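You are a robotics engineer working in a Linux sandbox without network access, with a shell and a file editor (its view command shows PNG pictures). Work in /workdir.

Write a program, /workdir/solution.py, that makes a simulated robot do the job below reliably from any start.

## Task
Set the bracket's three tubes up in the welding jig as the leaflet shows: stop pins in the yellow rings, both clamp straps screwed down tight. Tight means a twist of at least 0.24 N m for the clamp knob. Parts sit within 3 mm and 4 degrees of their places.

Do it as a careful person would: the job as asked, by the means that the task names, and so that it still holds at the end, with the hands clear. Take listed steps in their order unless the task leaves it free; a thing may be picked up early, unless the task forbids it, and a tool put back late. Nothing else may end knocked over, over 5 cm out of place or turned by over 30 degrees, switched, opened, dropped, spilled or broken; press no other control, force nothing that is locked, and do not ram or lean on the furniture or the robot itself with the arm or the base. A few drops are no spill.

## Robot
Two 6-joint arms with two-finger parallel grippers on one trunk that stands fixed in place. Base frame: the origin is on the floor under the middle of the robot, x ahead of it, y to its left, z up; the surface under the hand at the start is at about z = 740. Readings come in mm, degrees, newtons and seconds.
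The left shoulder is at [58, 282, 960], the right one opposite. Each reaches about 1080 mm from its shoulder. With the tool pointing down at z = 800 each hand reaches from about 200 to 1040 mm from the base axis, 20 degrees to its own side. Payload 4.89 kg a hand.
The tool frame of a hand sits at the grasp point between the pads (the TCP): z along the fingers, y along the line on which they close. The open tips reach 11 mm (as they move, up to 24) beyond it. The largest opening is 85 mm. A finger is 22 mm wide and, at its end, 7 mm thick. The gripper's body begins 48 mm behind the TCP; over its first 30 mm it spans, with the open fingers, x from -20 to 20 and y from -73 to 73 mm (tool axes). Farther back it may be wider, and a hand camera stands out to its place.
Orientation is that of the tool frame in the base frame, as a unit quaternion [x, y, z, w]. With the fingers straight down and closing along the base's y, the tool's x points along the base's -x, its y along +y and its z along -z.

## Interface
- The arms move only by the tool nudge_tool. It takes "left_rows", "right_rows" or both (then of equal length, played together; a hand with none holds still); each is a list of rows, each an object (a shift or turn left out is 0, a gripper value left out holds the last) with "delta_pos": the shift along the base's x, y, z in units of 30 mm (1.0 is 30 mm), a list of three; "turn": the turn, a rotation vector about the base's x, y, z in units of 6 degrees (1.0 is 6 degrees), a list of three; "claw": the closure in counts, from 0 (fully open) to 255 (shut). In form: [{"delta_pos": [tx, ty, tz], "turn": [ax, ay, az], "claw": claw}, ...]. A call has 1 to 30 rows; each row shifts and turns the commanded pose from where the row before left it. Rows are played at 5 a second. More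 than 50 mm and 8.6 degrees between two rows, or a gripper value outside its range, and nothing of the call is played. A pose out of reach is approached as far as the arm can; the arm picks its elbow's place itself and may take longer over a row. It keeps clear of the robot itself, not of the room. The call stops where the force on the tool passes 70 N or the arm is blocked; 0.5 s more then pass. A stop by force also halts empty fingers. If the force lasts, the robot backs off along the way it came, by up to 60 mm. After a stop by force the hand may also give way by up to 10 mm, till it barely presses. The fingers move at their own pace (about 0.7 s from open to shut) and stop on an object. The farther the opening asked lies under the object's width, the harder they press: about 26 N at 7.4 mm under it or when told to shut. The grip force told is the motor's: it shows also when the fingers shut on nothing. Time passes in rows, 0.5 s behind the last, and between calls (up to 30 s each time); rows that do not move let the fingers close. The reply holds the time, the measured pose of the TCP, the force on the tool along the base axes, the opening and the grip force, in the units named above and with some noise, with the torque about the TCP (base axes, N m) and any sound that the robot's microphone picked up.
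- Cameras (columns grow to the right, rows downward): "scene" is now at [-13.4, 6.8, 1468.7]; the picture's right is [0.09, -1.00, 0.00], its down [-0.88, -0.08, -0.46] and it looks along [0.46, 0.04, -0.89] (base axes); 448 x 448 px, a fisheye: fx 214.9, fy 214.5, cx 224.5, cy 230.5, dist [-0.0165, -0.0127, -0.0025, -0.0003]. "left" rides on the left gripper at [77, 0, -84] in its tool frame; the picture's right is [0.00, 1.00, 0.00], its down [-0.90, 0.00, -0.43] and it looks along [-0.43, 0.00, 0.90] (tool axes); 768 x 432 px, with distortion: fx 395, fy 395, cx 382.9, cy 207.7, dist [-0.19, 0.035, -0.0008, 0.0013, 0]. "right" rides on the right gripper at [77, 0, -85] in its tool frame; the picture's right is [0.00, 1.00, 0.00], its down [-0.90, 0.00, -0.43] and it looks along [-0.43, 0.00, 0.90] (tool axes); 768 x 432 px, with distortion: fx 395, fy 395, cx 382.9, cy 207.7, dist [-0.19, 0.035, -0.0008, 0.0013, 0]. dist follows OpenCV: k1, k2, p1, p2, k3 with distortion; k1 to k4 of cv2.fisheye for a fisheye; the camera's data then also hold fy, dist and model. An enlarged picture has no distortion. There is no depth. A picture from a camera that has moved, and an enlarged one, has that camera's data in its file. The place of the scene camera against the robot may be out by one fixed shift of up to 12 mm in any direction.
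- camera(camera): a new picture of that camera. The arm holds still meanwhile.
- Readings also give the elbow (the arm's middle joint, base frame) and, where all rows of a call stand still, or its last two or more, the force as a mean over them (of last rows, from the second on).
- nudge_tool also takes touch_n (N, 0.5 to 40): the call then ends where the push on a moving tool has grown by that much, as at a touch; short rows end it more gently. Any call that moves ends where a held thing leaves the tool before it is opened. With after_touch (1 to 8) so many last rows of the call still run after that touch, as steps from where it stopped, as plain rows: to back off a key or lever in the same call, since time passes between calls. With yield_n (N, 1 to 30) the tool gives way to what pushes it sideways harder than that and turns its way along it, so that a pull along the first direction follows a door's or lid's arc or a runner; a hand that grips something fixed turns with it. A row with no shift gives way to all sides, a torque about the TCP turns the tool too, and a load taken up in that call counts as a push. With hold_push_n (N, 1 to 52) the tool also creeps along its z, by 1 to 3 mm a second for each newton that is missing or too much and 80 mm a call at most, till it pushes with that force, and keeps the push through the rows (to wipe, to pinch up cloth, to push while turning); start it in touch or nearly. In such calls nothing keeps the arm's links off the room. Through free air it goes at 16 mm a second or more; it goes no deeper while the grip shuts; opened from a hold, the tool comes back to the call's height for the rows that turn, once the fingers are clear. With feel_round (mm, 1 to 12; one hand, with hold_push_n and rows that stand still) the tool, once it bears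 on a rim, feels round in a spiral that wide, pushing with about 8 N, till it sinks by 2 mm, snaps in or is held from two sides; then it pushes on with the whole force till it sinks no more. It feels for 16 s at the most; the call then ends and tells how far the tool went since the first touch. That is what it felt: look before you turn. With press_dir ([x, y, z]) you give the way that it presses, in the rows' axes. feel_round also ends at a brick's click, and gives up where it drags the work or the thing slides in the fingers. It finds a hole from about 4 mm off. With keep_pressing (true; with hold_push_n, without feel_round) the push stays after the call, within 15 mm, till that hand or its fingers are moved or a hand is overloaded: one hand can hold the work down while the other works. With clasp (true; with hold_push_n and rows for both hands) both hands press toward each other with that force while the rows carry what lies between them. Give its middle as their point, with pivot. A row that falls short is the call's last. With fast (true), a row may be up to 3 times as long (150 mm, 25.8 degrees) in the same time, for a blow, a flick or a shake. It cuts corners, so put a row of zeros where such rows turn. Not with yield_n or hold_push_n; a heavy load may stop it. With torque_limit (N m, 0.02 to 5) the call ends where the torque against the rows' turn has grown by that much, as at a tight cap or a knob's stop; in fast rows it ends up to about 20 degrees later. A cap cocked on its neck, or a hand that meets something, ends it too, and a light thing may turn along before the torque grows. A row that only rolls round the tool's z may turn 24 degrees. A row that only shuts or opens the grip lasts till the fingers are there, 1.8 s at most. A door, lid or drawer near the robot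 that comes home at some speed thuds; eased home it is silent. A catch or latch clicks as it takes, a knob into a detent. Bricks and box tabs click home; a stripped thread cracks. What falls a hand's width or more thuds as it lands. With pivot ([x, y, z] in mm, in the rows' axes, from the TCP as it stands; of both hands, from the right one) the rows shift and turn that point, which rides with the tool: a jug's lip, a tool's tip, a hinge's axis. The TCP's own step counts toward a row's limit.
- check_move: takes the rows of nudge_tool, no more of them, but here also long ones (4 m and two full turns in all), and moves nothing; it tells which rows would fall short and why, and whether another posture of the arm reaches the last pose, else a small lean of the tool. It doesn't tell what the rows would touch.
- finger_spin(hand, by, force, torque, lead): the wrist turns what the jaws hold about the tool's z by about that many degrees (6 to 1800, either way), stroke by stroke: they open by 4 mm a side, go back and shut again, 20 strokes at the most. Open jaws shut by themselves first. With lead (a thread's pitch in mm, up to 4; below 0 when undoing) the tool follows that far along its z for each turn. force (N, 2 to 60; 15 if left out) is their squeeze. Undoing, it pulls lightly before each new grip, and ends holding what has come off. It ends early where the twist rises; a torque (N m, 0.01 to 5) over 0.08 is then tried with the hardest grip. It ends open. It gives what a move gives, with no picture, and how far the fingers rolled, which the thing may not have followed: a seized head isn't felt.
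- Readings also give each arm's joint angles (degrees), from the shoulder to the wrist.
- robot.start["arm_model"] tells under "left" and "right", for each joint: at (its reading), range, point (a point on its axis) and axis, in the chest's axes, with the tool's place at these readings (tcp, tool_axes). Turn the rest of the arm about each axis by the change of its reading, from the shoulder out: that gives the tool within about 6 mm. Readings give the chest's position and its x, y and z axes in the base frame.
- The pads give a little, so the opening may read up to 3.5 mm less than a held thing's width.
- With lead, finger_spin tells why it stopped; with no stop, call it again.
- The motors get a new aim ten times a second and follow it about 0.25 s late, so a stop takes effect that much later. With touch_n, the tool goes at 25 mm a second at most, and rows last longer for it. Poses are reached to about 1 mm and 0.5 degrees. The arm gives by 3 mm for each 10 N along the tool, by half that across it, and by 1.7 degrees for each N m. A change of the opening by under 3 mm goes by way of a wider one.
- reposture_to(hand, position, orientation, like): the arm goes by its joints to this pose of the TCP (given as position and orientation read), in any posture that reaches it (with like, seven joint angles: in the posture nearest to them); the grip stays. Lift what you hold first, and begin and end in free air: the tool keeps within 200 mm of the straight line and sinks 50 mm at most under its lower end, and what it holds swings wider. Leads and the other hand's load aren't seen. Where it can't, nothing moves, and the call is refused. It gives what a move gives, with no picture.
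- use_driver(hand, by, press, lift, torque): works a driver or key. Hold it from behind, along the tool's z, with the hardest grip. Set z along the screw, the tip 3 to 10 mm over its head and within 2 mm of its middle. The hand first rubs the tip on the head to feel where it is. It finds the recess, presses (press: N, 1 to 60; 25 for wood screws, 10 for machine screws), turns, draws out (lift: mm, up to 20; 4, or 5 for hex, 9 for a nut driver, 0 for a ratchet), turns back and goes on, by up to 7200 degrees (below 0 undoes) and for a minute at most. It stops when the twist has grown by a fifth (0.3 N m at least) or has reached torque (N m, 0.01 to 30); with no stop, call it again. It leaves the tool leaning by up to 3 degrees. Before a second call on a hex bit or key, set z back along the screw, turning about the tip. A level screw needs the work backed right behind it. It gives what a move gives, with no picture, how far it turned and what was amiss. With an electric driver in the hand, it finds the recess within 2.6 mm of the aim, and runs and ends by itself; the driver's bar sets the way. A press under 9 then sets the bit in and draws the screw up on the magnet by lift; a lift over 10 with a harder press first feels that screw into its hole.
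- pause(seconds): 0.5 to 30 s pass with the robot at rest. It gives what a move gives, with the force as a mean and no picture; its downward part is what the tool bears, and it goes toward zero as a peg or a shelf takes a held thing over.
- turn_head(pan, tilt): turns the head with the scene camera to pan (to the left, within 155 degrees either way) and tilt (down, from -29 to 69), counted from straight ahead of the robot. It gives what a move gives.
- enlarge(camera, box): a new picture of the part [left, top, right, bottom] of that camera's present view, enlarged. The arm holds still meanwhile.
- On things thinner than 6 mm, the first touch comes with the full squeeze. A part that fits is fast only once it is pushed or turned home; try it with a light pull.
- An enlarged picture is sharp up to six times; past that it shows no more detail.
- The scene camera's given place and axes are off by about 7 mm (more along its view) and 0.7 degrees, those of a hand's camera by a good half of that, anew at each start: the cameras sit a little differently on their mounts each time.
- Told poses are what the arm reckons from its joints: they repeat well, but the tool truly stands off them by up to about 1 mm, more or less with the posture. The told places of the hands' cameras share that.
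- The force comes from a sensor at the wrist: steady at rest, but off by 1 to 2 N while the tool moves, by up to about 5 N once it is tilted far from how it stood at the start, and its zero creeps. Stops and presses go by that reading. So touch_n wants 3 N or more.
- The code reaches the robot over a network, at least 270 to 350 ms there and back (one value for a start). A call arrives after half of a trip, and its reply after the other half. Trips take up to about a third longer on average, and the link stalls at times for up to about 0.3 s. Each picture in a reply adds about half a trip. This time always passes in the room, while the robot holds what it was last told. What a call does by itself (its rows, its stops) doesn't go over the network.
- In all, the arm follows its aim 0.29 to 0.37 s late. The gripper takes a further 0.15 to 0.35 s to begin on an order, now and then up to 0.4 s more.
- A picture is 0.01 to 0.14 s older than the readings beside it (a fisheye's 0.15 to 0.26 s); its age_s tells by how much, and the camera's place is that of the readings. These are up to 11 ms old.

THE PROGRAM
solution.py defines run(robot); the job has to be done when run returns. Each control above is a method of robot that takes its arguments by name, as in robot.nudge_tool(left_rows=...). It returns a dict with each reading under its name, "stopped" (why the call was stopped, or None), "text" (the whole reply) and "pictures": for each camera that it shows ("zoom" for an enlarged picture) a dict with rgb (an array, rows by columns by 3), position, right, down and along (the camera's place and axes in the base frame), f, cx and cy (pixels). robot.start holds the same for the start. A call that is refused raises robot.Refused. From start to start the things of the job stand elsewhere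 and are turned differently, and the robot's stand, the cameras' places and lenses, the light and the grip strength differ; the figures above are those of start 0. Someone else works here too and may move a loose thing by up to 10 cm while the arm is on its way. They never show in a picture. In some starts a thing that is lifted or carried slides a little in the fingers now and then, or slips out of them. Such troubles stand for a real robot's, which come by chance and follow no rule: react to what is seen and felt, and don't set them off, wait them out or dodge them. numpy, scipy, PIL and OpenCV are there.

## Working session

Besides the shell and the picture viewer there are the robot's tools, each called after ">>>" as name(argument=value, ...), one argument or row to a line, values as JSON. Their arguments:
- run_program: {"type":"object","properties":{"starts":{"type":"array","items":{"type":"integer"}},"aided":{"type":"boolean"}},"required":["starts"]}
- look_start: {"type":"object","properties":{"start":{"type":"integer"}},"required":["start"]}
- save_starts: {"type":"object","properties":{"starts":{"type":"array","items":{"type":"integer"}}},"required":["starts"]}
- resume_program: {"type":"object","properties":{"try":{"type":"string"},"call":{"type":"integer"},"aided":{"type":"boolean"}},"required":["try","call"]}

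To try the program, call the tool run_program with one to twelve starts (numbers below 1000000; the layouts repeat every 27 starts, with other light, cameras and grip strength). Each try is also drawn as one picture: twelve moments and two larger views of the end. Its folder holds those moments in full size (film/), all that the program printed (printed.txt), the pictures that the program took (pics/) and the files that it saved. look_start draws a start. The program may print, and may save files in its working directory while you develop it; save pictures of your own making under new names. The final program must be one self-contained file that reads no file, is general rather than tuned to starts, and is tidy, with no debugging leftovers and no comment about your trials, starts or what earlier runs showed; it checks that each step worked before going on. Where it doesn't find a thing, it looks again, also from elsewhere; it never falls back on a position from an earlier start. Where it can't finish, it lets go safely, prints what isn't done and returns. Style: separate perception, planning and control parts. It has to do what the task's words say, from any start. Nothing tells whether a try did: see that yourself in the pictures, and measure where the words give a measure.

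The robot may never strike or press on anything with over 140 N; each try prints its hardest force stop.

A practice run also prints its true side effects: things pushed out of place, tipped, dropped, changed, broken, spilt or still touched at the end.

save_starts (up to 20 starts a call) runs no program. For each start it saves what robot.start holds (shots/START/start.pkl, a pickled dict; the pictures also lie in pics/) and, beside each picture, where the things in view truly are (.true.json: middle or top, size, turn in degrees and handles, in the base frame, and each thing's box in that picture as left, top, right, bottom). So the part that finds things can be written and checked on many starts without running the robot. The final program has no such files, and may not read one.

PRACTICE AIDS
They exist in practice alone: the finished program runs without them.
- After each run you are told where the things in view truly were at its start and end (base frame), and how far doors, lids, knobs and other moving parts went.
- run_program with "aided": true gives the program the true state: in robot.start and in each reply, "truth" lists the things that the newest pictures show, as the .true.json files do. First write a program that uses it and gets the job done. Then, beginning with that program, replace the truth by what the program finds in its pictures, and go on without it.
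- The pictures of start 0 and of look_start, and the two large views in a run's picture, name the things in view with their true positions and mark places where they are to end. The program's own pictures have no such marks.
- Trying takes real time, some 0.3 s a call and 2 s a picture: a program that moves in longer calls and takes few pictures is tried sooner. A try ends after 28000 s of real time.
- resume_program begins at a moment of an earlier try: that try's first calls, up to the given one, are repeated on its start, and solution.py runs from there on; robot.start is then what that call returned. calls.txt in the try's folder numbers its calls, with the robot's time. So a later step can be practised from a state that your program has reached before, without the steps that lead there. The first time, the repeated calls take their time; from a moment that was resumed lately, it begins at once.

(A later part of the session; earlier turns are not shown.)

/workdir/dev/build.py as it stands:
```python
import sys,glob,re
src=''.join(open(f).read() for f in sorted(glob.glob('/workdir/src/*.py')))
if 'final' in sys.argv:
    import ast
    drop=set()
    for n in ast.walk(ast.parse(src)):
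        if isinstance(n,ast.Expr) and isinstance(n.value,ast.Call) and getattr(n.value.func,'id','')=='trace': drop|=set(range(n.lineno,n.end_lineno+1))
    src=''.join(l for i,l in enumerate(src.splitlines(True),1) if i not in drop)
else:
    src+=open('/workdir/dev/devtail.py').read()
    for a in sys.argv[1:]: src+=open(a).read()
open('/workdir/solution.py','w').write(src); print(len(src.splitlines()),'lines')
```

View /workdir/runs/028_start76/film.png

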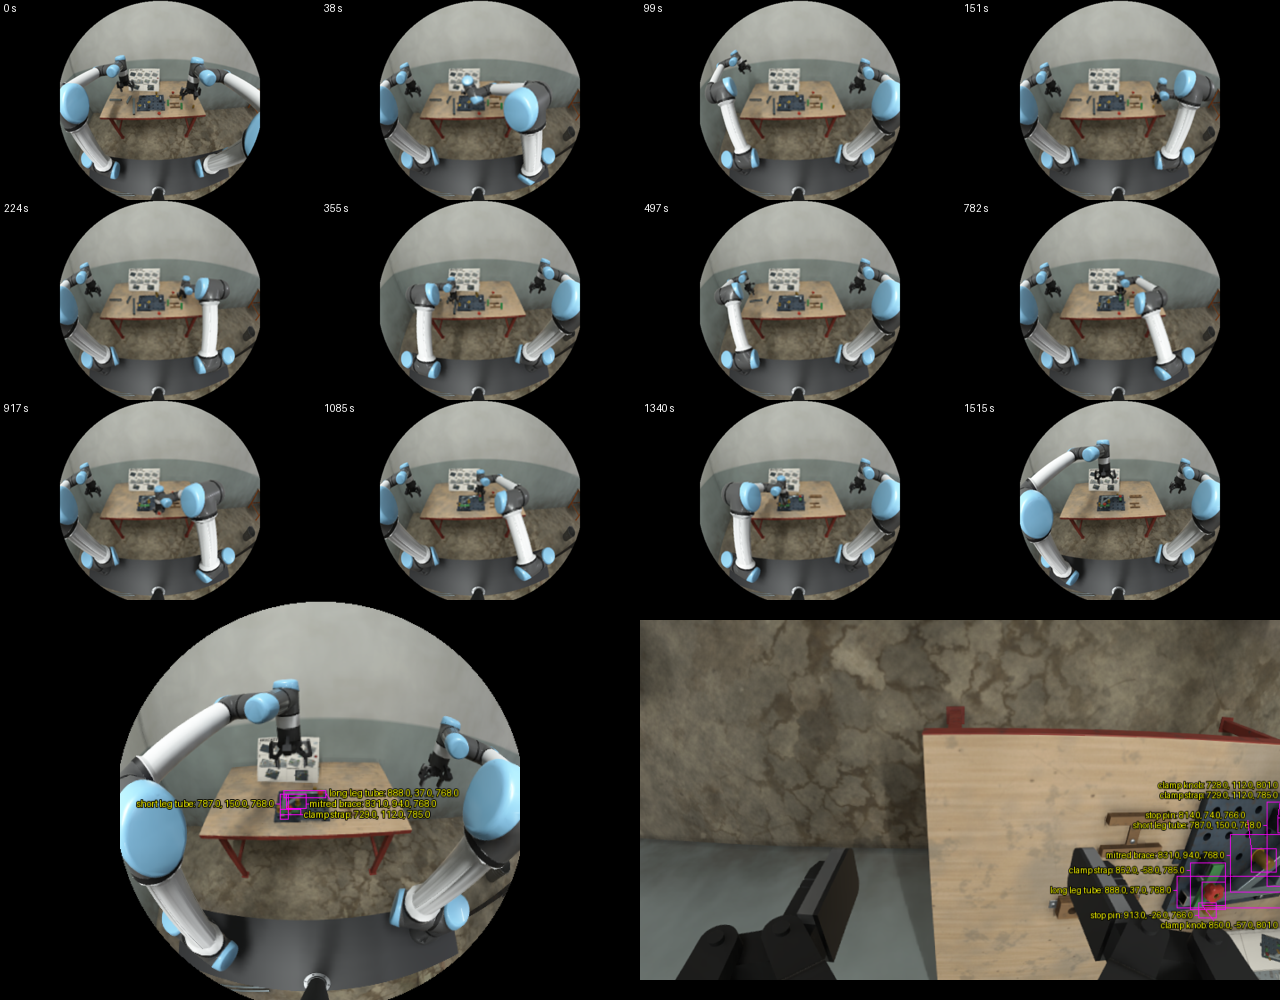

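```bash
cd /workdir && cp -r src bak/src_028 && python dev/build.py final && python dev/lint.py; awk 'length>120' solution.py; sed -n 1,600p solution.py | cut -c1-140 | head -c 29000
```

```text
2087 lines
undefined set()
blank runs []
"""Sets a bracket's three tubes up in the welding jig, in the order of the jig's leaflet.

Parts of this file: geometry and models, perception, planning, control, and the job itself.
Lengths are in mm and angles in degrees; a pose is a 4 x 4 matrix in the robot's base frame.
"""
from dataclasses import dataclass
from functools import cached_property, lru_cache, partial
from itertools import cycle, islice, product

import cv2
import numpy as np
from scipy.ndimage import map_coordinates
from scipy.optimize import least_squares
from scipy.spatial import ConvexHull
from scipy.spatial.transform import Rotation

# ======================================================================================
# Geometry
# ======================================================================================

UP = np.array([0.0, 0.0, 1.0])


def frame(position=(0, 0, 0), axes=None):
    pose = np.eye(4)
    pose[:3, 3] = position
    if axes is not None:
        pose[:3, :3] = axes
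    return pose


def shift(x, y, z):
    return frame((x, y, z))


def turn(axis, degrees):
    """A turn about the "x", "y" or "z" axis."""
    i, j = {"x": (1, 2), "y": (2, 0), "z": (0, 1)}[axis]
    cos, sin = np.cos(np.radians(degrees)), np.sin(np.radians(degrees))
    pose = np.eye(4)
    pose[i, i], pose[i, j], pose[j, i], pose[j, j] = cos, -sin, sin, cos
    return pose


def displacement(six):
    """The pose given by a shift and a rotation vector."""
    return frame(six[:3], cv2.Rodrigues(np.radians(np.asarray(six[3:6], float)))[0])


def inverse(pose):
    return frame(-pose[:3, :3].T @ pose[:3, 3], pose[:3, :3].T)


def apply(pose, points):
    return np.asarray(points, float) @ pose[:3, :3].T + pose[:3, 3]


def moved(pose, by):
    return frame(by) @ pose


def difference(start, end):
    """The shift and the rotation vector, in base axes, that lead from one pose to another."""
    rotation = Rotation.from_matrix(end[:3, :3] @ start[:3, :3].T)
    return end[:3, 3] - start[:3, 3], rotation.as_rotvec(degrees=True)


def between(start, end, share):
    offset, rotation = difference(start, end)
    return frame(start[:3, 3] + share * offset, displacement([0, 0, 0, *(share * rotation)])[:3, :3] @ start[:3, :3])


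def norm(vector):
    return float(np.linalg.norm(vector))


def wrapped(degrees, period=360.0):
    return (degrees + period / 2) % period - period / 2


def heading(vector):
    return float(np.degrees(np.arctan2(vector[1], vector[0])))


def angle_between(a, b):
    return float(np.degrees(np.arccos(np.clip(np.dot(a, b) / (norm(a) * norm(b)), -1, 1))))


def circle(radius, z, count=24):
    angles = np.linspace(0, 2 * np.pi, count, endpoint=False)
    return np.column_stack([radius * np.cos(angles), radius * np.sin(angles), np.full(count, float(z))])


def corners(xs, ys, zs):
    return np.array(list(product(xs, ys, zs)), float)


FINGERS_DOWN = turn("y", 180)


class Kinematics:
    """A six-joint arm with an offset wrist, measured from the robot's own arm model.

    A posture is (azimuth of the arm's plane, the tool's distance along that plane, its height,
    the wrist's pitch, side tilt and roll).
    """

    def __init__(self, model, chest):
        points, axes = np.array(model["point"]), np.array(model["axis"])
        normal = axes[1]

        def in_plane(vector):
            return norm(vector - normal * (vector @ normal))

        self.shoulder = points[0] + chest
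        self.upper_arm, self.forearm = in_plane(points[3] - points[1]), in_plane(points[4] - points[3])
        self.side_offset = (points[5] - points[0]) @ normal
        self.wrist_link = abs((points[6] - points[5]) @ axes[5])
        self.hand_length = abs((points[5] - np.array(model["tcp"])) @ axes[6])
        self.bend_limit, self.roll_limit = model["range"][4][1], min(np.abs(model["range"][6]))

    def postures(self, poses):
        poses = np.asarray(poses)
        tool = poses[..., :3, 3] - self.shoulder
        wrist = tool - self.hand_length * poses[..., :3, 2]
        radius = np.maximum(np.hypot(wrist[..., 0], wrist[..., 1]), abs(self.side_offset))
        azimuth = np.arctan2(wrist[..., 1], wrist[..., 0]) - np.arcsin(self.side_offset / radius)
        cos, sin = np.cos(azimuth)[..., None], np.sin(azimuth)[..., None]
        axes = poses[..., :3, :3] @ FINGERS_DOWN[:3, :3]
        along = cos * axes[..., 0, :] + sin * axes[..., 1, :]
        across = cos * axes[..., 1, :] - sin * axes[..., 0, :]
        return np.stack([np.degrees(azimuth),
                         tool[..., 0] * cos[..., 0] + tool[..., 1] * sin[..., 0],
                         poses[..., 2, 3],
                         np.degrees(np.arctan2(along[..., 2], axes[..., 2, 2])),
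                         np.degrees(np.arcsin(np.clip(-across[..., 2], -1, 1))),
                         np.degrees(np.arctan2(across[..., 0], across[..., 1]))], -1)

    def pose(self, posture):
        azimuth, distance, height, pitch, tilt, roll = posture
        wrist = turn("y", pitch) @ turn("x", tilt) @ turn("z", roll) @ FINGERS_DOWN
        place = shift(distance, self.side_offset + self.hand_length * wrist[1, 2], height - self.shoulder[2])
        return frame(self.shoulder) @ turn("z", azimuth) @ place @ wrist

    def wrist(self, postures):
        """How far out from the shoulder, and how far above it, the forearm ends in each posture."""
        postures = np.asarray(postures)
        pitch, tilt = np.radians(postures[..., 3]), np.radians(postures[..., 4])
        hand = self.hand_length * np.cos(tilt)
        out = postures[..., 1] + hand * np.sin(pitch) - self.wrist_link * np.cos(pitch)
        up = postures[..., 2] - self.shoulder[2] + hand * np.cos(pitch) + self.wrist_link * np.sin(pitch)
        return out, up

    def spare_reach(self, postures):
        """How much farther out the tool could be in each posture."""
        out, up = self.wrist(postures)
        return np.sqrt(np.maximum((self.upper_arm + self.forearm) ** 2 - up ** 2, 0)) - out

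    def wrist_bend(self, postures):
        """The angle of the joint at the forearm's end."""
        out, up = self.wrist(postures)
        distance = np.hypot(out, up)
        cosine = (self.forearm ** 2 + distance ** 2 - self.upper_arm ** 2) / (2 * self.forearm * distance)
        return np.degrees(np.arctan2(out, up) + np.arccos(np.clip(cosine, -1, 1))) - postures[..., 3]

    def reaches(self, poses, spare=4.0, spare_roll=4.0):
        postures = self.postures(poses)
        return ((self.spare_reach(postures) >= spare) & (postures[..., 1] > 380)
                & (self.wrist_bend(postures) < self.bend_limit - 6) & (np.abs(postures[..., 4]) < 65)
                & (np.abs(postures[..., 5]) <= self.roll_limit - spare_roll))


# ======================================================================================
# Models: the parts, the jig and its bench, and the hand
# ======================================================================================


class Solid:
    """A convex body, as its corner points and the planes of its faces."""

    def __init__(self, points, planes=None):
        self.points = np.asarray(points, float)
        self.planes = np.unique(ConvexHull(self.points).equations.round(4), axis=0) if planes is None else planes
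        self.low, self.high = self.points.min(0), self.points.max(0)

    def at(self, pose):
        normals = self.planes[:, :3] @ pose[:3, :3].T
        return Solid(apply(pose, self.points), np.column_stack([normals, self.planes[:, 3] - normals @ pose[:3, 3]]))

    def distance(self, points):
        return (points @ self.planes[:, :3].T + self.planes[:, 3]).max(-1)

    def hides(self, eye, points, grown=0.0):
        """Whether the body lies between the eye and each point."""
        height = self.planes[:, :3] @ eye + self.planes[:, 3] - grown
        slope = (points - eye) @ self.planes[:, :3].T
        crossing = -height / np.where(np.abs(slope) < 1e-9, 1e-9, slope)
        enters = np.where(slope <= -1e-9, crossing, 0).max(-1)
        leaves = np.where(slope > -1e-9, crossing, 1).min(-1)
        return np.maximum(enters, 0) < np.minimum(leaves, 1)

    @cached_property
    def creases(self):
        """Points along the edges, each with the edge's direction, its share of the length, and both faces' normals."""
        hull = ConvexHull(self.points)
        normals = hull.equations[:, :3]
        rows = []
        for face, neighbours in enumerate(hull.neighbors):
            for corner, other in enumerate(neighbours):
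                if other > face and normals[face] @ normals[other] < 0.9999:
                    a, b = self.points[np.delete(hull.simplices[face], corner)]
                    count = int(np.clip(norm(b - a) // 2, 1, 40))
                    rows += [(a + (b - a) * (i + 0.5) / count, (b - a) / count, normals[face], normals[other])
                             for i in range(count)]
        return np.array(rows).transpose(1, 0, 2)

    def skin(self, spacing):
        """Points spread over the body's surface."""
        hull = ConvexHull(self.points)
        points = [self.points]
        for a, b, c in self.points[hull.simplices]:
            count = int(2 * max(norm(b - a), norm(c - a), norm(c - b)) / spacing) + 1
            u, v = (np.indices((count + 1, count + 1)) / count).reshape(2, -1, 1)
            points.append((a + u * (b - a) + v * (c - a))[(u + v)[:, 0] <= 1 + 1e-9])
        points = np.vstack(points)
        return points[np.unique(np.round(points / spacing), axis=0, return_index=True)[1]]


def nearby(solids, points, within):
    """The solids whose bounding boxes come that close to the bounding box of the points."""
    low, high = points.min(0) - within, points.max(0) + within
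    return [solid for solid in solids if (solid.high > low).all() and (solid.low < high).all()]


def box(xs, ys, zs):
    return Solid(corners(xs, ys, zs))


def turned_body(*profile, count=24):
    """A body of revolution from (radius, z) pairs."""
    return Solid(np.vstack([circle(radius, z, count) for radius, z in profile]))


def tube(length, mitre=0.0):
    """Square tube along x with rounded edges; a mitre shortens its +y face at both ends."""
    quarter = circle(2.5, 0, 12)[:4, :2] + 10.0
    section = np.vstack([quarter * signs for signs in product((1, -1), repeat=2)])
    return Solid([(end * (length / 2 - mitre * (y + 12.5)), y, z) for end in (1, -1) for y, z in section])


def tube_top(length, mitre=0.0):
    """The top face alone: a tube's sides mirror whatever it lies on."""
    section = list(product((-12, 12), (11.5, 12.3)))
    return Solid([(end * (length / 2 - mitre * (y + 12.5)), y, z) for end in (1, -1) for y, z in section])


def brace_side(length, side):
    """The face that is uppermost when the brace lies on its side."""
    return box((-length / 2, length / 2), (11.5 * side, 12.3 * side), (-12, 12))


def knob_outline():
    def rim(angle, inset, z):
        radius = 17.0 + 1.8 * np.cos(np.radians(5 * angle)) - inset
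        return radius * np.cos(np.radians(angle)), radius * np.sin(np.radians(angle)), z

    profile = ((1.5, -2), (0, 0), (0, 10), (1.8, 12))
    lobe = Solid([rim(angle, inset, z) for angle in range(-24, 25, 8) for inset, z in profile])
    hub = turned_body((11, -12), (11, 0), count=16)
    return [lobe.at(turn("z", 72 * i)) for i in range(5)] + [turned_body((15.3, -1), (15.3, 11), count=15), hub]


@dataclass(eq=False)
class Kind:
    """A sort of part. Its frame has x along a bar, and z along the axis of a round part."""
    name: str
    count: int
    colour: str
    outline: list
    body: list
    width: float
    twins: list
    round: bool = False

    def outline_in(self, pose):
        return [BRACE_SIDES[int(pose[2, 1] > 0)]] if self is BRACE and abs(pose[2, 1]) > 0.7 else self.outline

    @cached_property
    def points(self):
        return np.vstack([solid.points for solid in self.body])

    @cached_property
    def skin(self):
        return np.vstack([solid.skin(5.0) for solid in self.body])


PIN_BODY = turned_body((12.5, -17.5), (12.5, 15.5), (10.5, 17.5))
PIN_SHANK = turned_body((5.7, -31.5), (7.7, -29.5), (7.7, -17.5), count=12)
STRAP_BAR = box((-50, 50), (-12.5, 12.5), (-4, 4))
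BRACE_SIDES = [brace_side(146, -1), brace_side(101, 1)]
FOUR_FACES = [turn("x", roll) for roll in (0, 90, 180, 270)]

PIN = Kind("stop pin", 3, "gold", [PIN_BODY], [PIN_BODY, PIN_SHANK], 25, [np.eye(4)], round=True)
KNOB = Kind("clamp knob", 2, "red", knob_outline(), [turned_body((18.0, -12), (18.0, 12))], 35, [np.eye(4)], round=True)
STRAP = Kind("clamp strap", 2, "green", [STRAP_BAR], [STRAP_BAR], 25, FOUR_FACES[::2])
LONG = Kind("long tube", 1, "steel", [tube_top(250)], [tube(250)], 25, FOUR_FACES)
SHORT = Kind("short tube", 1, "steel", [tube_top(175)], [tube(175)], 25, FOUR_FACES)
BRACE = Kind("brace", 1, "steel", [tube_top(149, 1.0)], [tube(149, 1.0)], 25, [np.eye(4), turn("y", 180)])
KINDS = [PIN, KNOB, STRAP, LONG, SHORT, BRACE]


@dataclass(eq=False)
class Part:
    kind: Kind
    pose: np.ndarray
    placed: bool = False
    in_the_way: bool = False

    @property
    def centre(self):
        return self.pose[:3, 3]

    def solids(self):
        return [solid.at(self.pose) for solid in self.kind.body]

    def gap_to(self, other):
        return min(solid.distance(apply(self.pose, self.kind.skin)).min() for solid in other.solids())


# The jig's frame lies in the middle of its top face, with x away from the robot.
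RINGS = np.array([[100.0, -75, 0], [-50, 125, 0], [0, 25, 0]])
COVERED = [(-100, 25), (-100, 75), (0, -125), (50, -125), (50, 125), (100, 125), (100, 75)]
HOLES = np.array([(x, y, 0.0) for x in range(-100, 101, 50) for y in range(-125, 126, 50) if (x, y) not in COVERED])
HOLE_RADIUS, RING_RADIUS = 7.9, 16.5
CLAMPS = [shift(37.5, -106.6, 0), shift(-85, 62.5, 0) @ turn("z", 90)]
STUD_TOP, BENCH_LEVEL, RAIL_LEVEL = 51.5, -16.0, -2.0

# A tube is lowered beside its place, and then slid against its stops in these two moves.
SLIDES = {LONG: np.array([(6, 0, 0), (0, 12, 0)]), SHORT: np.array([(0, 6, 0), (12, 0, 0)]),
          BRACE: np.array([(8, 0, 0), (0, 8, 0)])}

BENCH = box((-215, 485), (-600, 600), (-60, BENCH_LEVEL))
PLATE = box((-125, 125), (-150, 150), (BENCH_LEVEL, 0))
FENCE = [box((87.5, 103.5), (59, 128.5), (0, 18)), box((38, 103.5), (112.5, 128.5), (0, 18))]
STUDS = [solid.at(clamp) for clamp in CLAMPS
         for solid in (turned_body((4, 0), (4, STUD_TOP), count=8), turned_body((8, 0), (8, 6.5), count=8))]
HEELS = [solid.at(clamp) for clamp in CLAMPS
         for solid in (box((-52, -32), (-18, 18), (0, 25)), box((-52, -32), (13.5, 18), (25, 30)),
                       box((-52, -32), (-18, -13.5), (25, 30)))]
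TABS = [box((-15, 15), (-168, 168), (BENCH_LEVEL, -10))]
STRAP_REST = [box((-92, -77), (-320, -210), (BENCH_LEVEL, RAIL_LEVEL)),
              box((-32, -17), (-320, -210), (BENCH_LEVEL, RAIL_LEVEL)),
              box((-77, -32), (-275, -255), (BENCH_LEVEL, -9))]
PIN_RACK = [box((76, 113), (-375, -225), (BENCH_LEVEL, 6)), box((85, 105), (-388, -212), (BENCH_LEVEL, -10))]
FIXTURES = [PLATE, *FENCE, *STUDS, *HEELS, *TABS, *STRAP_REST, *PIN_RACK]
RING_MARKS = [turned_body((RING_RADIUS + 1, -0.2), (RING_RADIUS + 1, 0.2), count=12).at(frame(ring)) for ring in RINGS]

# The leaflet stands like a tent; its frame lies in the middle of its front foot.
LEAFLET = Solid([(x, y, z) for y in (-210, 210) for x, z in ((0, 0), (135, 265), (193, 0))])

CAMERA = frame((77, 0, -85), np.column_stack([(0, 1, 0), (-0.9018, 0, -0.4323), (-0.4323, 0, 0.9018)]))
WIDEST = 85.0


def finger_tip(opening):
    """How far the tips reach beyond the tool's origin."""
    return 11 + np.sqrt(57.5 ** 2 - (37 - (WIDEST - opening) / 2) ** 2) - 44


@lru_cache(maxsize=None)
def fingers(opening):
    """The pads and links of both fingers, in the tool's frame."""
    tip, y = finger_tip(opening), opening / 2

    def prism(half_width, *profile):
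        return [(x, y + out, tip - behind) for x in (-half_width, half_width) for out, behind in profile]

    pad = Solid(prism(11, (0, 0), (7.5, 0), (7.5, 7), (0, 38), (7.5, 38)))
    back = Solid(prism(8, (7.5, 7), (13, 14), (13, 38), (7.5, 38)))
    link = Solid(prism(14, (0, 38), (22, 37), (31, 44), (0, 55))
                 + [(x, side, z) for x in (-19, 19) for side, z in ((71, -72), (71, -95), (10, -95), (10, -50))])
    return [solid.at(turn("z", yaw)) for solid in (pad, back, link) for yaw in (0, 180)]


PALM = box((-20, 20), (-40, 40), (-100, -48))
HAND_BACK = [turned_body((42, -100), (42, -190), count=12), box((-55, -30), (-18, 18), (-120, -83)),
             box((30, 98), (-25, 25), (-115, -82)),
             turned_body((45, -185), (70, -215), (70, -275), (45, -305), count=12)]


@lru_cache(maxsize=None)
def hand_skin(opening):
    """Points on the hand in the tool's frame, and the room that each of them needs."""
    pieces = [(solid, 3.5, 0.0) for solid in fingers(opening)[:4]]
    pieces += [(solid, 8.0, 3.0) for solid in (*fingers(opening)[4:], PALM)]
    pieces += [(solid, 18.0, 12.0) for solid in HAND_BACK]
    skins = [solid.skin(spacing) for solid, spacing, _ in pieces]
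    return np.vstack(skins), np.concatenate([np.full(len(skin), piece[2]) for skin, piece in zip(skins, pieces)])


# ======================================================================================
# Perception: pictures, the jig, and where the cameras truly sit
# ======================================================================================


def ramp(values, zero_at, one_at):
    return np.clip((values - zero_at) / (one_at - zero_at), 0, 1)


class View:
    """A hand camera's picture, with the camera's place corrected by its mounting error."""

    def __init__(self, picture, mount, tool, opening, wood=None):
        self.rgb = picture["rgb"]
        u, _, vt = np.linalg.svd(np.column_stack([picture["right"], picture["down"], picture["along"]]))
        self.told = frame(picture["position"], u @ vt)
        self.pose = self.told @ mount
        self.focal = float(picture["f"])
        self.centre = np.array([picture["cx"], picture["cy"]], float) - 0.5
        self.distortion = np.array(picture.get("dist", np.zeros(5)), float)
        self.size = np.array(self.rgb.shape[1::-1])
        self.tool, self.opening, self.wood = tool, opening, wood

    @property
    def eye(self):
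        return self.pose[:3, 3]

    def project(self, points, pose=None):
        pose = self.pose if pose is None else pose
        local = (np.asarray(points, float) - pose[:3, 3]) @ pose[:3, :3]
        depth = np.maximum(local[..., 2], 1.0)
        x, y = local[..., 0] / depth, local[..., 1] / depth
        k1, k2, p1, p2, k3 = self.distortion
        r2 = np.minimum(x * x + y * y, 4.0)
        gain = 1 + r2 * (k1 + r2 * (k2 + r2 * k3))
        return self.centre + self.focal * np.stack([x * gain + 2 * p1 * x * y + p2 * (r2 + 2 * x * x),
                                                    y * gain + p1 * (r2 + 2 * y * y) + 2 * p2 * x * y], -1)

    def inside(self, pixels, border=1.0):
        return np.all((pixels >= border) & (pixels <= self.size - 1 - border), axis=-1)

    def rays(self, pixels):
        plain = (np.asarray(pixels, float).reshape(-1, 1, 2) - self.centre) / self.focal
        plain = cv2.undistortPointsIter(plain, np.eye(3), self.distortion, None, None, (3, 25, 1e-7)).reshape(-1, 2)
        rays = np.column_stack([plain, np.ones(len(plain))]) @ self.pose[:3, :3].T
        return rays / np.linalg.norm(rays, axis=1, keepdims=True)

    def on_level(self, pixels, z):
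        rays = self.rays(pixels)
        return self.eye + rays * ((z - self.eye[2]) / np.minimum(rays[:, 2], -1e-3))[:, None]

    def sample(self, image, pixels):
        """The image's values at the pixels; 0 outside it."""
        return map_coordinates(image, [pixels[..., 1], pixels[..., 0]], order=1, cval=0.0)

    def plan_view(self, image, origin, xs, ys):
        """The image as it lies on the x-y plane of the frame `origin`: rows along x, columns along y."""
        grid = np.stack([*np.meshgrid(xs, ys, indexing="ij"), np.zeros((len(xs), len(ys)))], -1)
        pixels = self.project(apply(origin, grid)).astype(np.float32)
        return cv2.remap(image, pixels[..., 0], pixels[..., 1], cv2.INTER_LINEAR)

    @cached_property
    def hand(self):
        return [solid.at(self.tool) for solid in (*fingers(round(self.opening)), PALM)]

    @cached_property
    def channels(self):
        return cv2.split(self.rgb.astype(np.float32))

    @cached_property
    def log_colour(self):
        return np.log(cv2.GaussianBlur(self.rgb.astype(np.float32), (0, 0), 0.8) + 4)

    @cached_property
    def likeness(self):
        """How much each pixel looks like each material, from 0 to 1, judged against the bench's wood."""
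        red, green, blue = np.moveaxis(self.log_colour - self.wood.astype(np.float32), -1, 0)
        cold, vivid = (blue - red) / 0.56, 2 * green - red - blue
        warm = red - green + 0.4 * vivid > 0
        neutral = ramp(np.abs(vivid), 0.3, 0.2)
        unpainted = np.maximum(ramp(cv2.GaussianBlur(vivid, (0, 0), 1.3), -0.04, 0), ramp(green, -0.2, 0.1))
        return {"gold": ramp(vivid, 0.1, 0.44) * warm,
                "green": ramp(vivid, 0.2, 0.8) * ~warm,
                "red": ramp(-vivid, 0.15, 0.6),
                "steel": ramp(cold, 0.4, 0.64) * ramp(cold, 0.95, 0.8) * ramp(green, -1.3, -0.8) * neutral * unpainted,
                "grey": ramp(cold, 0.15, 0.35) * ramp(cold, 0.95, 0.8) * neutral}

    def brightness(self):
        return np.log(cv2.GaussianBlur(self.rgb.astype(np.float32).mean(2), (0, 0), 0.7) + 15)


def hole_evidence(view, origin, xs, ys):
    """A plan view that is high on dark spots the size of the jig's holes."""
    step = xs[1] - xs[0]
    plan = view.plan_view(view.brightness(), origin, xs, ys)
    spots = cv2.GaussianBlur(plan, (0, 0), 11 / step) - cv2.GaussianBlur(plan, (0, 0), 3.5 / step)
    valid = cv2.erode((plan > 2).astype(np.uint8), np.ones((int(24 / step),) * 2, np.uint8))
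    return cv2.GaussianBlur(np.clip(spots, -0.1, 0.3) * valid, (0, 0), 4 / step)


def match_holes(view, origin, reach, yaws):
    """The jig's pose near `origin` (within `reach` in x and y) that best explains the dark spots."""
    step, half = 2.0, 100
    xs, ys = (np.arange(-r - half * step, r + half * step + 1, step) for r in reach)
    evidence = hole_evidence(view, origin, xs, ys)
    rgb = view.rgb.astype(np.float32) + 15
    yellow = view.plan_view(np.clip(np.log(rgb[..., 1] / rgb[..., 2]) - 0.6, 0, 0.3), origin, xs, ys)
    yellow = cv2.GaussianBlur(yellow, (0, 0), 14 / step)
    rows, columns = len(xs) - 2 * half, len(ys) - 2 * half
    best = (-np.inf, None)
    for yaw in yaws:
        score = np.zeros((rows, columns), np.float32)
        for image, places, weight in ((evidence, HOLES, 1.0), (yellow, RINGS, 4.0)):
            for i, j, _ in np.round(apply(turn("z", yaw), places) / step).astype(int) + half:
                score += weight * image[i:i + rows, j:j + columns]
        i, j = np.unravel_index(score.argmax(), score.shape)
        if score[i, j] > best[0]:
            best = (score[i, j], origin @ shift(xs[i + half], ys[j + half], 0) @ turn("z", yaw))
    return best[1]


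def measure_holes(view, jig, slack=4.0):
    """The jig's holes that show clearly, as their places in the jig and their pixels."""
    image = view.brightness()
    angles = np.linspace(0, 2 * np.pi, 40, endpoint=False)
    spokes = np.column_stack([np.cos(angles), np.sin(angles), np.zeros(40)])
    design = spokes + UP
    places, pixels = [], []
    for hole in HOLES:
        ringed = any(np.array_equal(hole, ring) for ring in RINGS)
        radius, sign = (RING_RADIUS, -1) if ringed else (HOLE_RADIUS, 1)
        centre = hole.copy()
        for span in (slack, 2.0, 1.5):
            radii = np.arange(radius - span - 0.5, radius + span + 0.5, 0.1)
            at = view.project(apply(jig, centre + spokes[:, None] * radii[:, None]))
            if not view.inside(at).all():
                break
            profile = view.sample(image, at)
            rise = sign * (profile[:, 10:] - profile[:, :-10])
            found = radii[rise.argmax(1) + 5]
            weights = np.ones(40)
            for _ in range(8):
                fit = np.linalg.lstsq(design * weights[:, None], found * weights, rcond=None)[0]
                errors = found - design @ fit
                weights = 1 / np.hypot(1, errors / 0.25)
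            centre[:2] += fit[:2]
        else:
            if (np.abs(errors) < 0.55).mean() > 0.8 and abs(fit[2] - radius) < 0.9 and np.median(rise.max(1)) > 0.04:
                places.append(hole)
                pixels.append(view.project(apply(jig, centre)))
    return np.array(places).reshape(-1, 3), np.array(pixels).reshape(-1, 2)


@dataclass
class Sighting:
    """The jig's holes as one picture shows them."""
    view: View
    places: np.ndarray
    pixels: np.ndarray

    @classmethod
    def of(cls, view, jig, reach=(16, 16), yaws=(-1, 0, 1)):
        return cls(view, *measure_holes(view, match_holes(view, jig, reach, yaws)))

    def errors(self, jig, camera=None):
        return (self.view.project(apply(jig, self.places), camera) - self.pixels).ravel() * 395 / self.view.focal


def calibrate(sightings, jig):
    """The camera's mounting error and the jig's pose that agree with sightings from several sides."""
    def poses(x):
        return displacement(x[:6]), jig @ displacement([*x[6:9], 0, 0, x[9]])

    def residuals(x):
        mount, pose = poses(x)
        arm_errors = x[10:].reshape(-1, 6)
        seen = [sighting.errors(pose, sighting.view.told @ displacement(error) @ mount) / 0.3
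                for sighting, error in zip(sightings, arm_errors)]
        return np.concatenate([*seen, x[:3] / 6, x[3:6] / 0.8, (arm_errors / ([0.5] * 3 + [0.06] * 3)).ravel()])

    start = least_squares(lambda x: residuals(np.r_[x, np.zeros(6 * len(sightings))]), np.zeros(10)).x
    fit = least_squares(residuals, np.r_[start, np.zeros(6 * len(sightings))], loss="soft_l1", f_scale=2.0)
    return poses(fit.x)


def jig_from_here(view, jig):
    """The jig's pose as this one picture has it, which takes out the arm's local error."""
    sighting = Sighting(view, *measure_holes(view, jig, 3.0))
    if len(sighting.places) < 3:
        return jig

    def pose(x):
        return frame(x[:3]) @ jig @ turn("z", x[3])

    fit = least_squares(lambda x: np.r_[sighting.errors(pose(x)) / 0.3, x / [1.0, 1.0, 0.5, 0.1]],
                        np.zeros(4), loss="soft_l1")
    return pose(fit.x)


# ======================================================================================
```

```bash
cd /workdir && cat src/d_parts.py
```

```text
# ======================================================================================
# Perception: the loose parts and the leaflet
# ======================================================================================

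FLAT = np.array([15, 15, 0.01, 0.01, 0.01, 15])
FREE = np.array([15, 15, 8, 12, 12, 15])
STRAP_ROLLS = (0, 35, -35, 90)


def hidden(view, points, solids, grown=0.0):
    """Whether any of the solids lies between the camera and each point."""
    flags = np.zeros(len(points), bool)
    for solid in nearby(solids, np.vstack([points, view.eye]), grown):
        flags |= solid.hides(view.eye, points, grown)
    return flags


def beyond(view, points):
    """Points far along the same lines of sight."""
    rays = points - view.eye
    return view.eye + 1200 * rays / np.linalg.norm(rays, axis=1, keepdims=True)


def in_sight(view, points, solids=()):
    covered = hidden(view, points, view.hand, 1.0) | hidden(view, points, solids, 0.5)
    return view.inside(view.project(points), 4) & ~covered


def wood_colour(views, jig):
    """The bench's colour around the jig as this camera shows it."""
    grid = corners(np.arange(-200, 130, 10), np.arange(-400, 401, 10), [BENCH_LEVEL])
    points = apply(jig, grid[(grid[:, 0] < -140) | (np.abs(grid[:, 1]) > 175)])
    samples = []
    for view in views:
        columns, rows = view.project(points[in_sight(view, points)]).round().astype(int).T
        samples.append(view.log_colour[rows, columns])
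    samples = np.vstack(samples)
    return np.median(samples - samples[:, 1:2], 0) + np.median(samples[:, 1])


def silhouette(kind, pose, view):
    """Points on a part's outline, the outward normal at each, and the length of outline that each stands for."""
    eye, outline = apply(inverse(pose), view.eye), kind.outline_in(pose)
    pieces = []
    for solid in outline:
        points, edges, first, second = solid.creases
        rays = points - eye
        rim = (np.sum(rays * first, 1) > 0) != (np.sum(rays * second, 1) > 0)
        rim[rim] = ~np.any([other.hides(eye, eye + 2 * rays[rim], -0.1) for other in outline if other is not solid], 0)
        normals = np.cross(edges[rim], rays[rim] / np.linalg.norm(rays[rim], axis=1, keepdims=True))
        normals *= np.sign(np.sum(normals * (first + second)[rim], 1, keepdims=True))
        pieces.append((points[rim], normals))
    points, normals = (np.vstack(column) for column in zip(*pieces))
    lengths = np.maximum(np.linalg.norm(normals, axis=1), 1e-9)
    return apply(pose, points), (normals / lengths[:, None]) @ pose[:3, :3].T, lengths


def halfway(view, points, steps):
    """How many steps out from each point the picture is an even mix of the colours on both sides of it."""
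    lines = view.project(points[:, None] + np.linspace(-2.5, 3, 12)[:, None] * steps[:, None])
    colours = np.stack([view.sample(channel, lines) for channel in view.channels], -1)
    colours -= colours[:, -2:].mean(1, keepdims=True)
    inner = colours[:, :2].mean(1, keepdims=True)
    mix = np.sum(colours * inner, -1) / (np.sum(inner * inner, -1) + 1)
    return np.clip(0.5 * ramp(mix, 0.2, 0.8).sum(1) - 2.75, -1.5, 2.0)


def leeway(kind, pose, normals, to_eye):
    """How far inside and outside its outline a part's colour may end: a face seen aslant mirrors the room."""
    facing = to_eye @ pose[:3, 2]
    end_face = np.maximum(normals @ pose[:3, 2] * facing, 0) * (np.abs(facing) < 0.6) * kind.round
    side_face = np.maximum(-normals[:, 2], 0) * (np.abs(normals @ pose[:3, 0]) < 0.5) * (kind.colour == "steel")
    return -kind.width * end_face, kind.width * side_face


@dataclass
class Match:
    """A pose fitted to pictures, with lengths of outline on the part's four sides.

    `seen` could have shown, `found` did show, and `blended` has something of the same colour behind it.
    """
    kind: Kind
    pose: np.ndarray
    seen: np.ndarray
    found: np.ndarray
    blended: np.ndarray

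    @property
    def score(self):
        return 2 * self.found.sum() - self.seen.sum() - 0.2 * self.blended.sum()

    @property
    def share(self):
        return self.found.sum() / max(self.seen.sum(), 1.0)

    @property
    def good(self):
        return self.found.sum() > 30 and self.share > 0.6 and np.all(self.found > 0.3 * (self.seen - 10))

    @property
    def whole(self):
        shown = self.found > 6
        return self.good and (shown.sum() >= 3 or shown[1::2].all()) and (self.found + self.blended).min() > 6

    @property
    def likely(self):
        return self.whole or (self.good and self.share > 0.75 and (self.found > 6).sum() >= 2)


@dataclass
class Edges:
    """Points on a visible outline, and how far outside each of them the part's colour truly ends."""
    points: np.ndarray
    normals: np.ndarray
    lengths: np.ndarray
    blended: np.ndarray
    pixel: np.ndarray
    offsets: np.ndarray
    crossed: np.ndarray


class Fitter:
    """Fits parts' outlines to pictures, leaving out what other things hide or share a colour with."""

    def __init__(self, views, scene, ignoring=None):
        self.views, self.scene, self.ignoring = views, scene, ignoring
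        self.others = [part for part in scene.parts if part is not ignoring]
        self.screens = scene.obstacles(ignoring)
        self.rings = [ring.at(scene.jig) for ring in RING_MARKS]

    def lookalikes(self, colour):
        solids = [solid for part in self.others if part.kind.colour == colour for solid in part.solids()]
        return solids + (self.rings if colour == "gold" else [])

    def edges(self, kind, pose, view, span):
        points, normals, lengths = silhouette(kind, pose, view)
        distances = np.linalg.norm(view.eye - points, axis=1)
        to_eye = (view.eye - points) / distances[:, None]
        usable = in_sight(view, points + 3 * to_eye, self.screens)
        points, normals, lengths = points[usable], normals[usable], lengths[usable]
        pixel = distances[usable] / view.focal
        behind = beyond(view, points + normals)
        blends = hidden(view, behind, self.lookalikes(kind.colour), 0.5)
        if kind.colour == "steel":
            blends |= hidden(view, behind, [self.scene.leaflet]) | ~hidden(view, behind, [self.scene.bench])
        inward, outward = leeway(kind, pose, normals, to_eye[usable])
        steps = np.linspace(inward - span - 2 * pixel, outward + span + 2 * pixel, 33, axis=1)
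        lines = view.project(points[:, None] + steps[..., None] * normals[:, None])
        profile = view.sample(view.likeness[kind.colour], lines) - 0.5
        last = np.cumsum(profile, 1).argmax(1).clip(0, 31)
        rows = np.arange(len(points))
        inner, outer = profile[rows, last], profile[rows, last + 1]
        crossed = (inner > 0) & (outer <= 0) & view.inside(lines[rows, last + 1])
        offsets = steps[rows, last] + (steps[:, 1] - steps[:, 0]) * inner / np.maximum(inner - outer, 1e-3) * crossed
        ends = points + offsets[:, None] * normals
        blur = 0.8 if kind.colour == "steel" else halfway(view, ends, pixel[:, None] * normals)
        offsets += crossed * pixel * blur
        return Edges(points, normals, lengths * ~blends, lengths * blends, pixel,
                     offsets - np.clip(offsets, inward, outward), crossed)

    def fit(self, kind, guess, slack, axes=np.eye(3), spans=(9, 9, 5, 3, 2, 1.2, 1.2)):
        """The best pose near the guess; `slack` is its spread in shift and turn along the given axes."""
        basis = np.kron(np.eye(2), axes)
        prior = basis @ np.diag(1 / np.square(slack)) @ basis.T
        pose = guess
        for span in spans:
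            information, pull = prior.copy(), prior @ np.concatenate(difference(pose, guess))
            for view in self.views:
                edges = self.edges(kind, pose, view, span)
                rows = np.hstack([edges.normals, np.radians(np.cross(edges.points - pose[:3, 3], edges.normals))])
                trust = np.where(edges.crossed, 1, 0.3 * (span > 4)) * np.where(edges.offsets, 1, 0.1)
                weights = trust * edges.lengths / 8 / ((0.3 * span + 0.3 * edges.pixel) ** 2 + edges.offsets ** 2)
                information += (rows.T * weights) @ rows
                pull += rows.T @ (weights * edges.offsets)
            step = np.linalg.solve(information, pull)
            pose = frame(pose[:3, 3] + step[:3], displacement(step)[:3, :3] @ pose[:3, :3])
        return self.judge(kind, pose)

    def judge(self, kind, pose):
        totals = np.zeros((3, 4))
        for view in self.views:
            edges = self.edges(kind, pose, view, 2.5)
            local = edges.normals @ (view.pose if kind.round else turn("z", heading(pose[:3, 0])))[:3, :3]
            side = np.round(np.arctan2(0.8 * local[:, 1], local[:, 0]) / (np.pi / 2)).astype(int) % 4
            tolerance = (1.0 if kind.colour == "steel" else 0.6) + edges.pixel
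            found = edges.lengths * edges.crossed * ramp(np.abs(edges.offsets), 2 * tolerance, 0.5 * tolerance)
            totals += [np.bincount(side, lengths, 4) for lengths in (edges.lengths, found, edges.blended)]
        return Match(kind, pose, *totals)


def right_way_up(kind, pose):
    return max((pose @ twin for twin in kind.twins), key=lambda twin: twin[2, 2])


def roll_of(pose):
    return float(np.degrees(np.arctan2(pose[2, 1], pose[2, 2])))


def levelled(kind, pose):
    """The nearest attitude in which the part rests on a flat surface, about the same middle."""
    if kind.round:
        bearing, tilt = heading(pose[:3, 2]), angle_between(pose[:3, 2], UP)
        righting = turn("z", bearing) @ turn("y", 90 * round(tilt / 90) - tilt) @ turn("z", -bearing)
        return frame(pose[:3, 3], righting[:3, :3] @ pose[:3, :3])
    pose = right_way_up(kind, pose)
    on_edge = abs(roll_of(pose)) > (72 if kind is STRAP else 45)
    return frame(pose[:3, 3]) @ turn("z", heading(pose[:3, 0])) @ turn("x", 90 * np.sign(roll_of(pose)) * on_edge)


def bottom_of(kind, pose):
    return apply(pose, kind.points)[:, 2].min()


def set_on(kind, pose, level):
    return moved(pose, UP * (level - bottom_of(kind, pose)))


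def lean_of(kind, pose):
    return angle_between(right_way_up(kind, pose)[:3, 2], levelled(kind, pose)[:3, 2])


def point_shank(fitter, pose):
    """A lying pin's pose, turned so that its shank is at the end where the pictures show grey."""
    def greyness(option):
        points = apply(option, corners((-3, 0, 3), (-3, 0, 3), (-22, -25, -28)))
        values = []
        for view in fitter.views:
            shown = points[in_sight(view, points, [PIN_BODY.at(option)])]
            values += list(view.sample(view.likeness["grey"], view.project(shown)))
        return (sum(values) + 2) / (len(values) + 5)

    return max((pose, pose @ turn("y", 180)), key=greyness)


def merit(match):
    """A match's score; that a round part stands on its head takes more evidence."""
    return match.score - 0.25 * match.seen.sum() * (match.kind.round and match.pose[2, 2] < -0.7)


def fit_loose(fitter, scene, kind, guess):
    """A loose part's pose near the guess: resting flat if that explains the pictures, else leaning."""
    slack = FREE * ([1, 1, 1, 0.1, 1, 1] if kind.colour == "steel" else 1)
    free = fitter.fit(kind, guess, slack, turn("z", heading(guess[:3, 0]))[:3, :3])
    rest, levels = levelled(kind, free.pose), scene.levels_at(free.pose[:3, 3])
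    rests = [set_on(kind, rest, level) for level in levels]
    if kind.round and abs(rest[2, 2]) > 0.7:
        rests += [set_on(kind, rest @ turn("x", 180), level) for level in levels]
    match = max((fitter.fit(kind, rest, FLAT, spans=(8, 5, 3, 2, 1.2, 1.2)) for rest in rests), key=merit)
    if free.share > match.share + (0.05 if scene.props(kind, free.pose, fitter.ignoring) else 0.3):
        match = free
    if kind is PIN and abs(match.pose[2, 2]) < 0.7:
        match.pose = point_shank(fitter, match.pose)
    return match


def patches(fitter, scene, view, colour):
    """Unexplained patches of a colour, each as points on a level a little over the bench."""
    step, level = 2.5, scene.jig @ shift(0, 0, BENCH_LEVEL + 22)
    xs, ys = np.arange(BENCH.low[0] - 10, 400, step), np.arange(BENCH.low[1] + 10, BENCH.high[1] - 10, step)
    mask = (view.plan_view(view.likeness[colour], level, xs, ys) > 0.5).astype(np.uint8)
    grid = apply(level, np.stack([*np.meshgrid(xs, ys, indexing="ij"), np.zeros(mask.shape)], -1))
    points = beyond(view, grid[mask > 0])
    mask[mask > 0] = ~hidden(view, points, fitter.lookalikes(colour) + view.hand + [scene.leaflet], 2.0)
    size = 6 if colour == "steel" else 3
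    count, labels = cv2.connectedComponents(cv2.morphologyEx(mask, cv2.MORPH_OPEN, np.ones((size, size), np.uint8)))
    found = [grid[labels == label] for label in range(1, count)]
    return [points for points in found if (1200 if colour == "steel" else 250) < len(points) * step ** 2 < 14000]


def guesses(scene, view, kind, patch):
    """Poses in which a part of this kind could make the patch."""
    middle = patch.mean(0)
    yaw = heading(np.linalg.svd(patch - middle, full_matrices=False)[2][0])
    attitudes = {PIN: [np.eye(4)] + [turn("z", yaw + by) @ turn("y", 90) for by in (0, 45, 90, 135)],
                 KNOB: [turn("z", by) for by in (0, 24, 48)]
                 + [turn("z", yaw + by) @ turn("y", 90) @ turn("z", 18) for by in range(0, 360, 45)],
                 STRAP: [turn("z", yaw) @ turn("x", roll) for roll in STRAP_ROLLS],
                 BRACE: [turn("z", yaw) @ turn("x", roll) for roll in (0, 90, 180, 270)]}.get(kind, [turn("z", yaw)])
    for attitude, level in product(attitudes, scene.levels_at(middle)):
        pose = set_on(kind, attitude, level)
        pose = right_way_up(kind, pose)
        height = apply(pose, np.vstack([solid.points for solid in kind.outline_in(pose)]))[:, 2].mean()
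        yield moved(pose, view.on_level(view.project(middle), height)[0] * [1, 1, 0])


def discover(views, scene, lenient):
    """Adds the parts that the views show and the scene does not hold yet; if lenient, also those seen only in part."""
    for colour, view in product(("gold", "red", "green", "steel"), views):
        for patch in patches(Fitter(views, scene), scene, view, colour):
            fitter = Fitter(views, scene)
            kinds = [kind for kind in scene.missing() if kind.colour == colour]
            rough = [fitter.fit(kind, guess, FLAT, spans=(12, 8, 4, 2))
                     for kind in kinds for guess in guesses(scene, view, kind, patch)]
            rough = sorted(rough, key=lambda match: -match.score)[:3]
            best = max((fit_loose(fitter, scene, match.kind, match.pose) for match in rough), key=merit, default=None)
            if best is not None and (best.likely if lenient else best.whole):
                scene.parts.append(Part(best.kind, best.pose))


def refresh(views, scene, lenient=False):
    """Brings the loose parts up to date with the views, and forgets those that are gone."""
    for part in [part for part in scene.parts if not part.placed]:
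        fitter = Fitter(views, scene, part)
        if fitter.judge(part.kind, part.pose).seen.sum() < 70:
            continue
        starts = [part.pose]
        if part.kind is STRAP:
            flat, level = frame(part.centre) @ turn("z", heading(part.pose[:3, 0])), bottom_of(STRAP, part.pose)
            starts += [set_on(STRAP, flat @ turn("x", roll), level) for roll in STRAP_ROLLS]
        match = max((fit_loose(fitter, scene, part.kind, start) for start in starts), key=lambda match: match.score)
        if match.whole:
            part.pose = match.pose
        elif not match.good:
            scene.parts.remove(part)
    discover(views, scene, lenient)


def fit_in_hand(view, scene, kind, pose):
    """Where a held part truly is. It may have sagged between the pads, or even swung; that takes more evidence."""
    across = view.tool[:3, 1]
    ahead = np.cross(across, pose[:3, 2]) if abs(across @ pose[:3, 2]) < 0.7 else view.tool[:3, 0]
    axes = np.column_stack([ahead / norm(ahead), across, np.cross(ahead / norm(ahead), across)])
    spin, wide = 15 if kind is KNOB else 0.7, (12, 9, 9, 5, 3, 2, 1.2, 0.8, 0.8)
    fitter = Fitter([view], scene)
    fitter.screens = []
    firm = fitter.fit(kind, pose, [0.7, 0.4, 0.5, 0.5, 1.0, spin], axes, spans=(3, 2, 1.2, 0.8, 0.8))
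    sagged = fitter.fit(kind, pose, [1.0, 0.4, 8, 0.5, 1.0, spin], axes, spans=wide)
    swung = fitter.fit(kind, pose, [8, 0.5, 8, 0.7, 15, spin], axes, spans=wide)
    merits = [firm.share, sagged.good * sagged.share - 0.08, swung.good * swung.share - 0.22]
    return (firm, sagged, swung)[np.argmax(merits)]


def is_in_place(views, scene, part):
    """Whether the views show a placed part where it should be; a tube's seat has been felt already."""
    fitter = Fitter(views, scene, part)
    spins = (0, 24, 48) if part.kind is KNOB else (0,)
    seating = FLAT[2:5] if part.kind.colour == "steel" else (3, 2, 2)
    slack = [5, 5, *seating, 15 if part.kind is KNOB else 4]
    starts = [part.pose @ turn("z", spin) for spin in spins]
    match = max((fitter.fit(part.kind, start, slack, spans=(6, 5, 3, 2, 1.2, 1.2)) for start in starts),
                key=lambda match: match.score)
    offset, rotation = difference(part.pose, match.pose)
    trace("sits", part.kind.name, match.good, round(match.share, 2), offset, rotation, truth_error(part.kind, part.pose))
    return (match.good and abs(offset @ part.pose[:3, 0]) < 2.1 and norm(offset[:2]) < 2.6 and -6 < offset[2] < 3.5
            and norm(rotation[:2]) < 6 and (part.kind.round or abs(rotation[2]) < 3))


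def find_leaflet(views, jig):
    """The leaflet's pose: pale paper inside its front face's border, and none outside it."""
    slope = np.array([135, 0, 265]) / np.hypot(135, 265)
    foot = [(y, 1) for y in np.linspace(-195, 195, 14)]
    sides = [(y, rise) for y in (-205, 205) for rise in (20, 50, 80, 110)]
    inner = np.array([(0, y, 0) + slope * (rise + 4) for y, rise in foot + sides])
    outer = np.array([(-7, y, 0) for y, _ in foot] + [(0, y * 1.06, 0) + slope * rise for y, rise in sides])
    papers = []
    for view in views:
        paper = view.likeness["grey"] * ramp(view.log_colour[..., 1] - view.wood[1], -0.6, -0.3)
        pixels = np.indices(view.size[::-1] // 4)[::-1].reshape(2, -1).T * 4 + 1.5
        clear = ~hidden(view, view.eye + 400 * view.rays(pixels), view.hand)
        clear = cv2.resize(clear.reshape(view.size[::-1] // 4).astype(np.float32), tuple(view.size))
        papers.append(cv2.GaussianBlur((paper - 0.5) * clear, (0, 0), 1.5))

    def best_of(xs, ys, yaws):
        places = corners(xs, ys, [BENCH_LEVEL])
        best = (-np.inf,)
        for yaw in yaws:
            points = apply(jig, places[:, None] + apply(turn("z", yaw), np.vstack([inner, outer])))
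            values = sum(view.sample(paper, view.project(points)) for view, paper in zip(views, papers))
            scores = values[:, :len(inner)].sum(1) - values[:, len(inner):].sum(1)
            best = max(best, (scores.max(), *places[scores.argmax(), :2], yaw))
        return best

    _, x, y, yaw = best_of(np.arange(130, 340, 8), np.arange(-300, 301, 12), np.arange(-30, 31, 3))
    score, x, y, yaw = best_of(x + np.arange(-8, 9, 2), y + np.arange(-18, 19, 3), yaw + np.arange(-3, 3.1, 1))
    return jig @ shift(x, y, BENCH_LEVEL) @ turn("z", yaw) if score > 6 else None


class Scene:
    """What is known of the workplace, and the places where the fingers have had a try already."""

    def __init__(self, jig):
        self.jig, self.parts, self.tried = jig, [], []
        self.bench = BENCH.at(jig)
        self.fixtures = [self.bench] + [solid.at(jig) for solid in FIXTURES]
        self.leaflet = Solid(LEAFLET.points * [1, 2, 1]).at(jig @ shift(150, 0, BENCH_LEVEL))

    def obstacles(self, without=None):
        """The bench first, and then all that stands on it."""
        parts = [solid for part in self.parts if part is not without for solid in part.solids()]
        return self.fixtures + [self.leaflet] + parts

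    def props(self, kind, pose, without=None):
        """Whether a part in this pose leans, and has something to lean on."""
        skin = apply(pose, kind.skin)
        raised = skin[skin[:, 2] > skin[:, 2].min() + 4]
        supports = self.obstacles(without)[1:]
        return lean_of(kind, pose) > 5 and any(solid.distance(raised).min() < 3 for solid in supports)

    def missing(self):
        return [kind for kind in KINDS if sum(part.kind is kind for part in self.parts) < kind.count]

    def loose(self, kind):
        return [part for part in self.parts if part.kind is kind and not part.placed]

    def strays(self):
        """The loose parts that lie on the jig."""
        def on_jig(part):
            skin = apply(inverse(self.jig) @ part.pose, part.kind.skin)
            return (np.abs(skin[:, :2]) < PLATE.high[:2] - 12).all(1).any()

        return [part for part in self.parts if not part.placed and on_jig(part)]

    def levels_at(self, point):
        """The heights of the surfaces that a part around this point could rest on."""
        x, y, _ = apply(inverse(self.jig), point)
        outside = max(abs(x) - PLATE.high[0], abs(y) - PLATE.high[1])
        levels = [BENCH_LEVEL] * int(outside > -25) + [0.0] * int(outside < 15)
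        levels += [RAIL_LEVEL] * int(abs(x + 55) < 60 and abs(y + 265) < 80)
        levels += [25.0] * any(part.placed and part.kind.colour == "steel" and part.solids()[0].distance(point) < 30
                               for part in self.parts)
        return [self.jig[2, 3] + level for level in levels]
```

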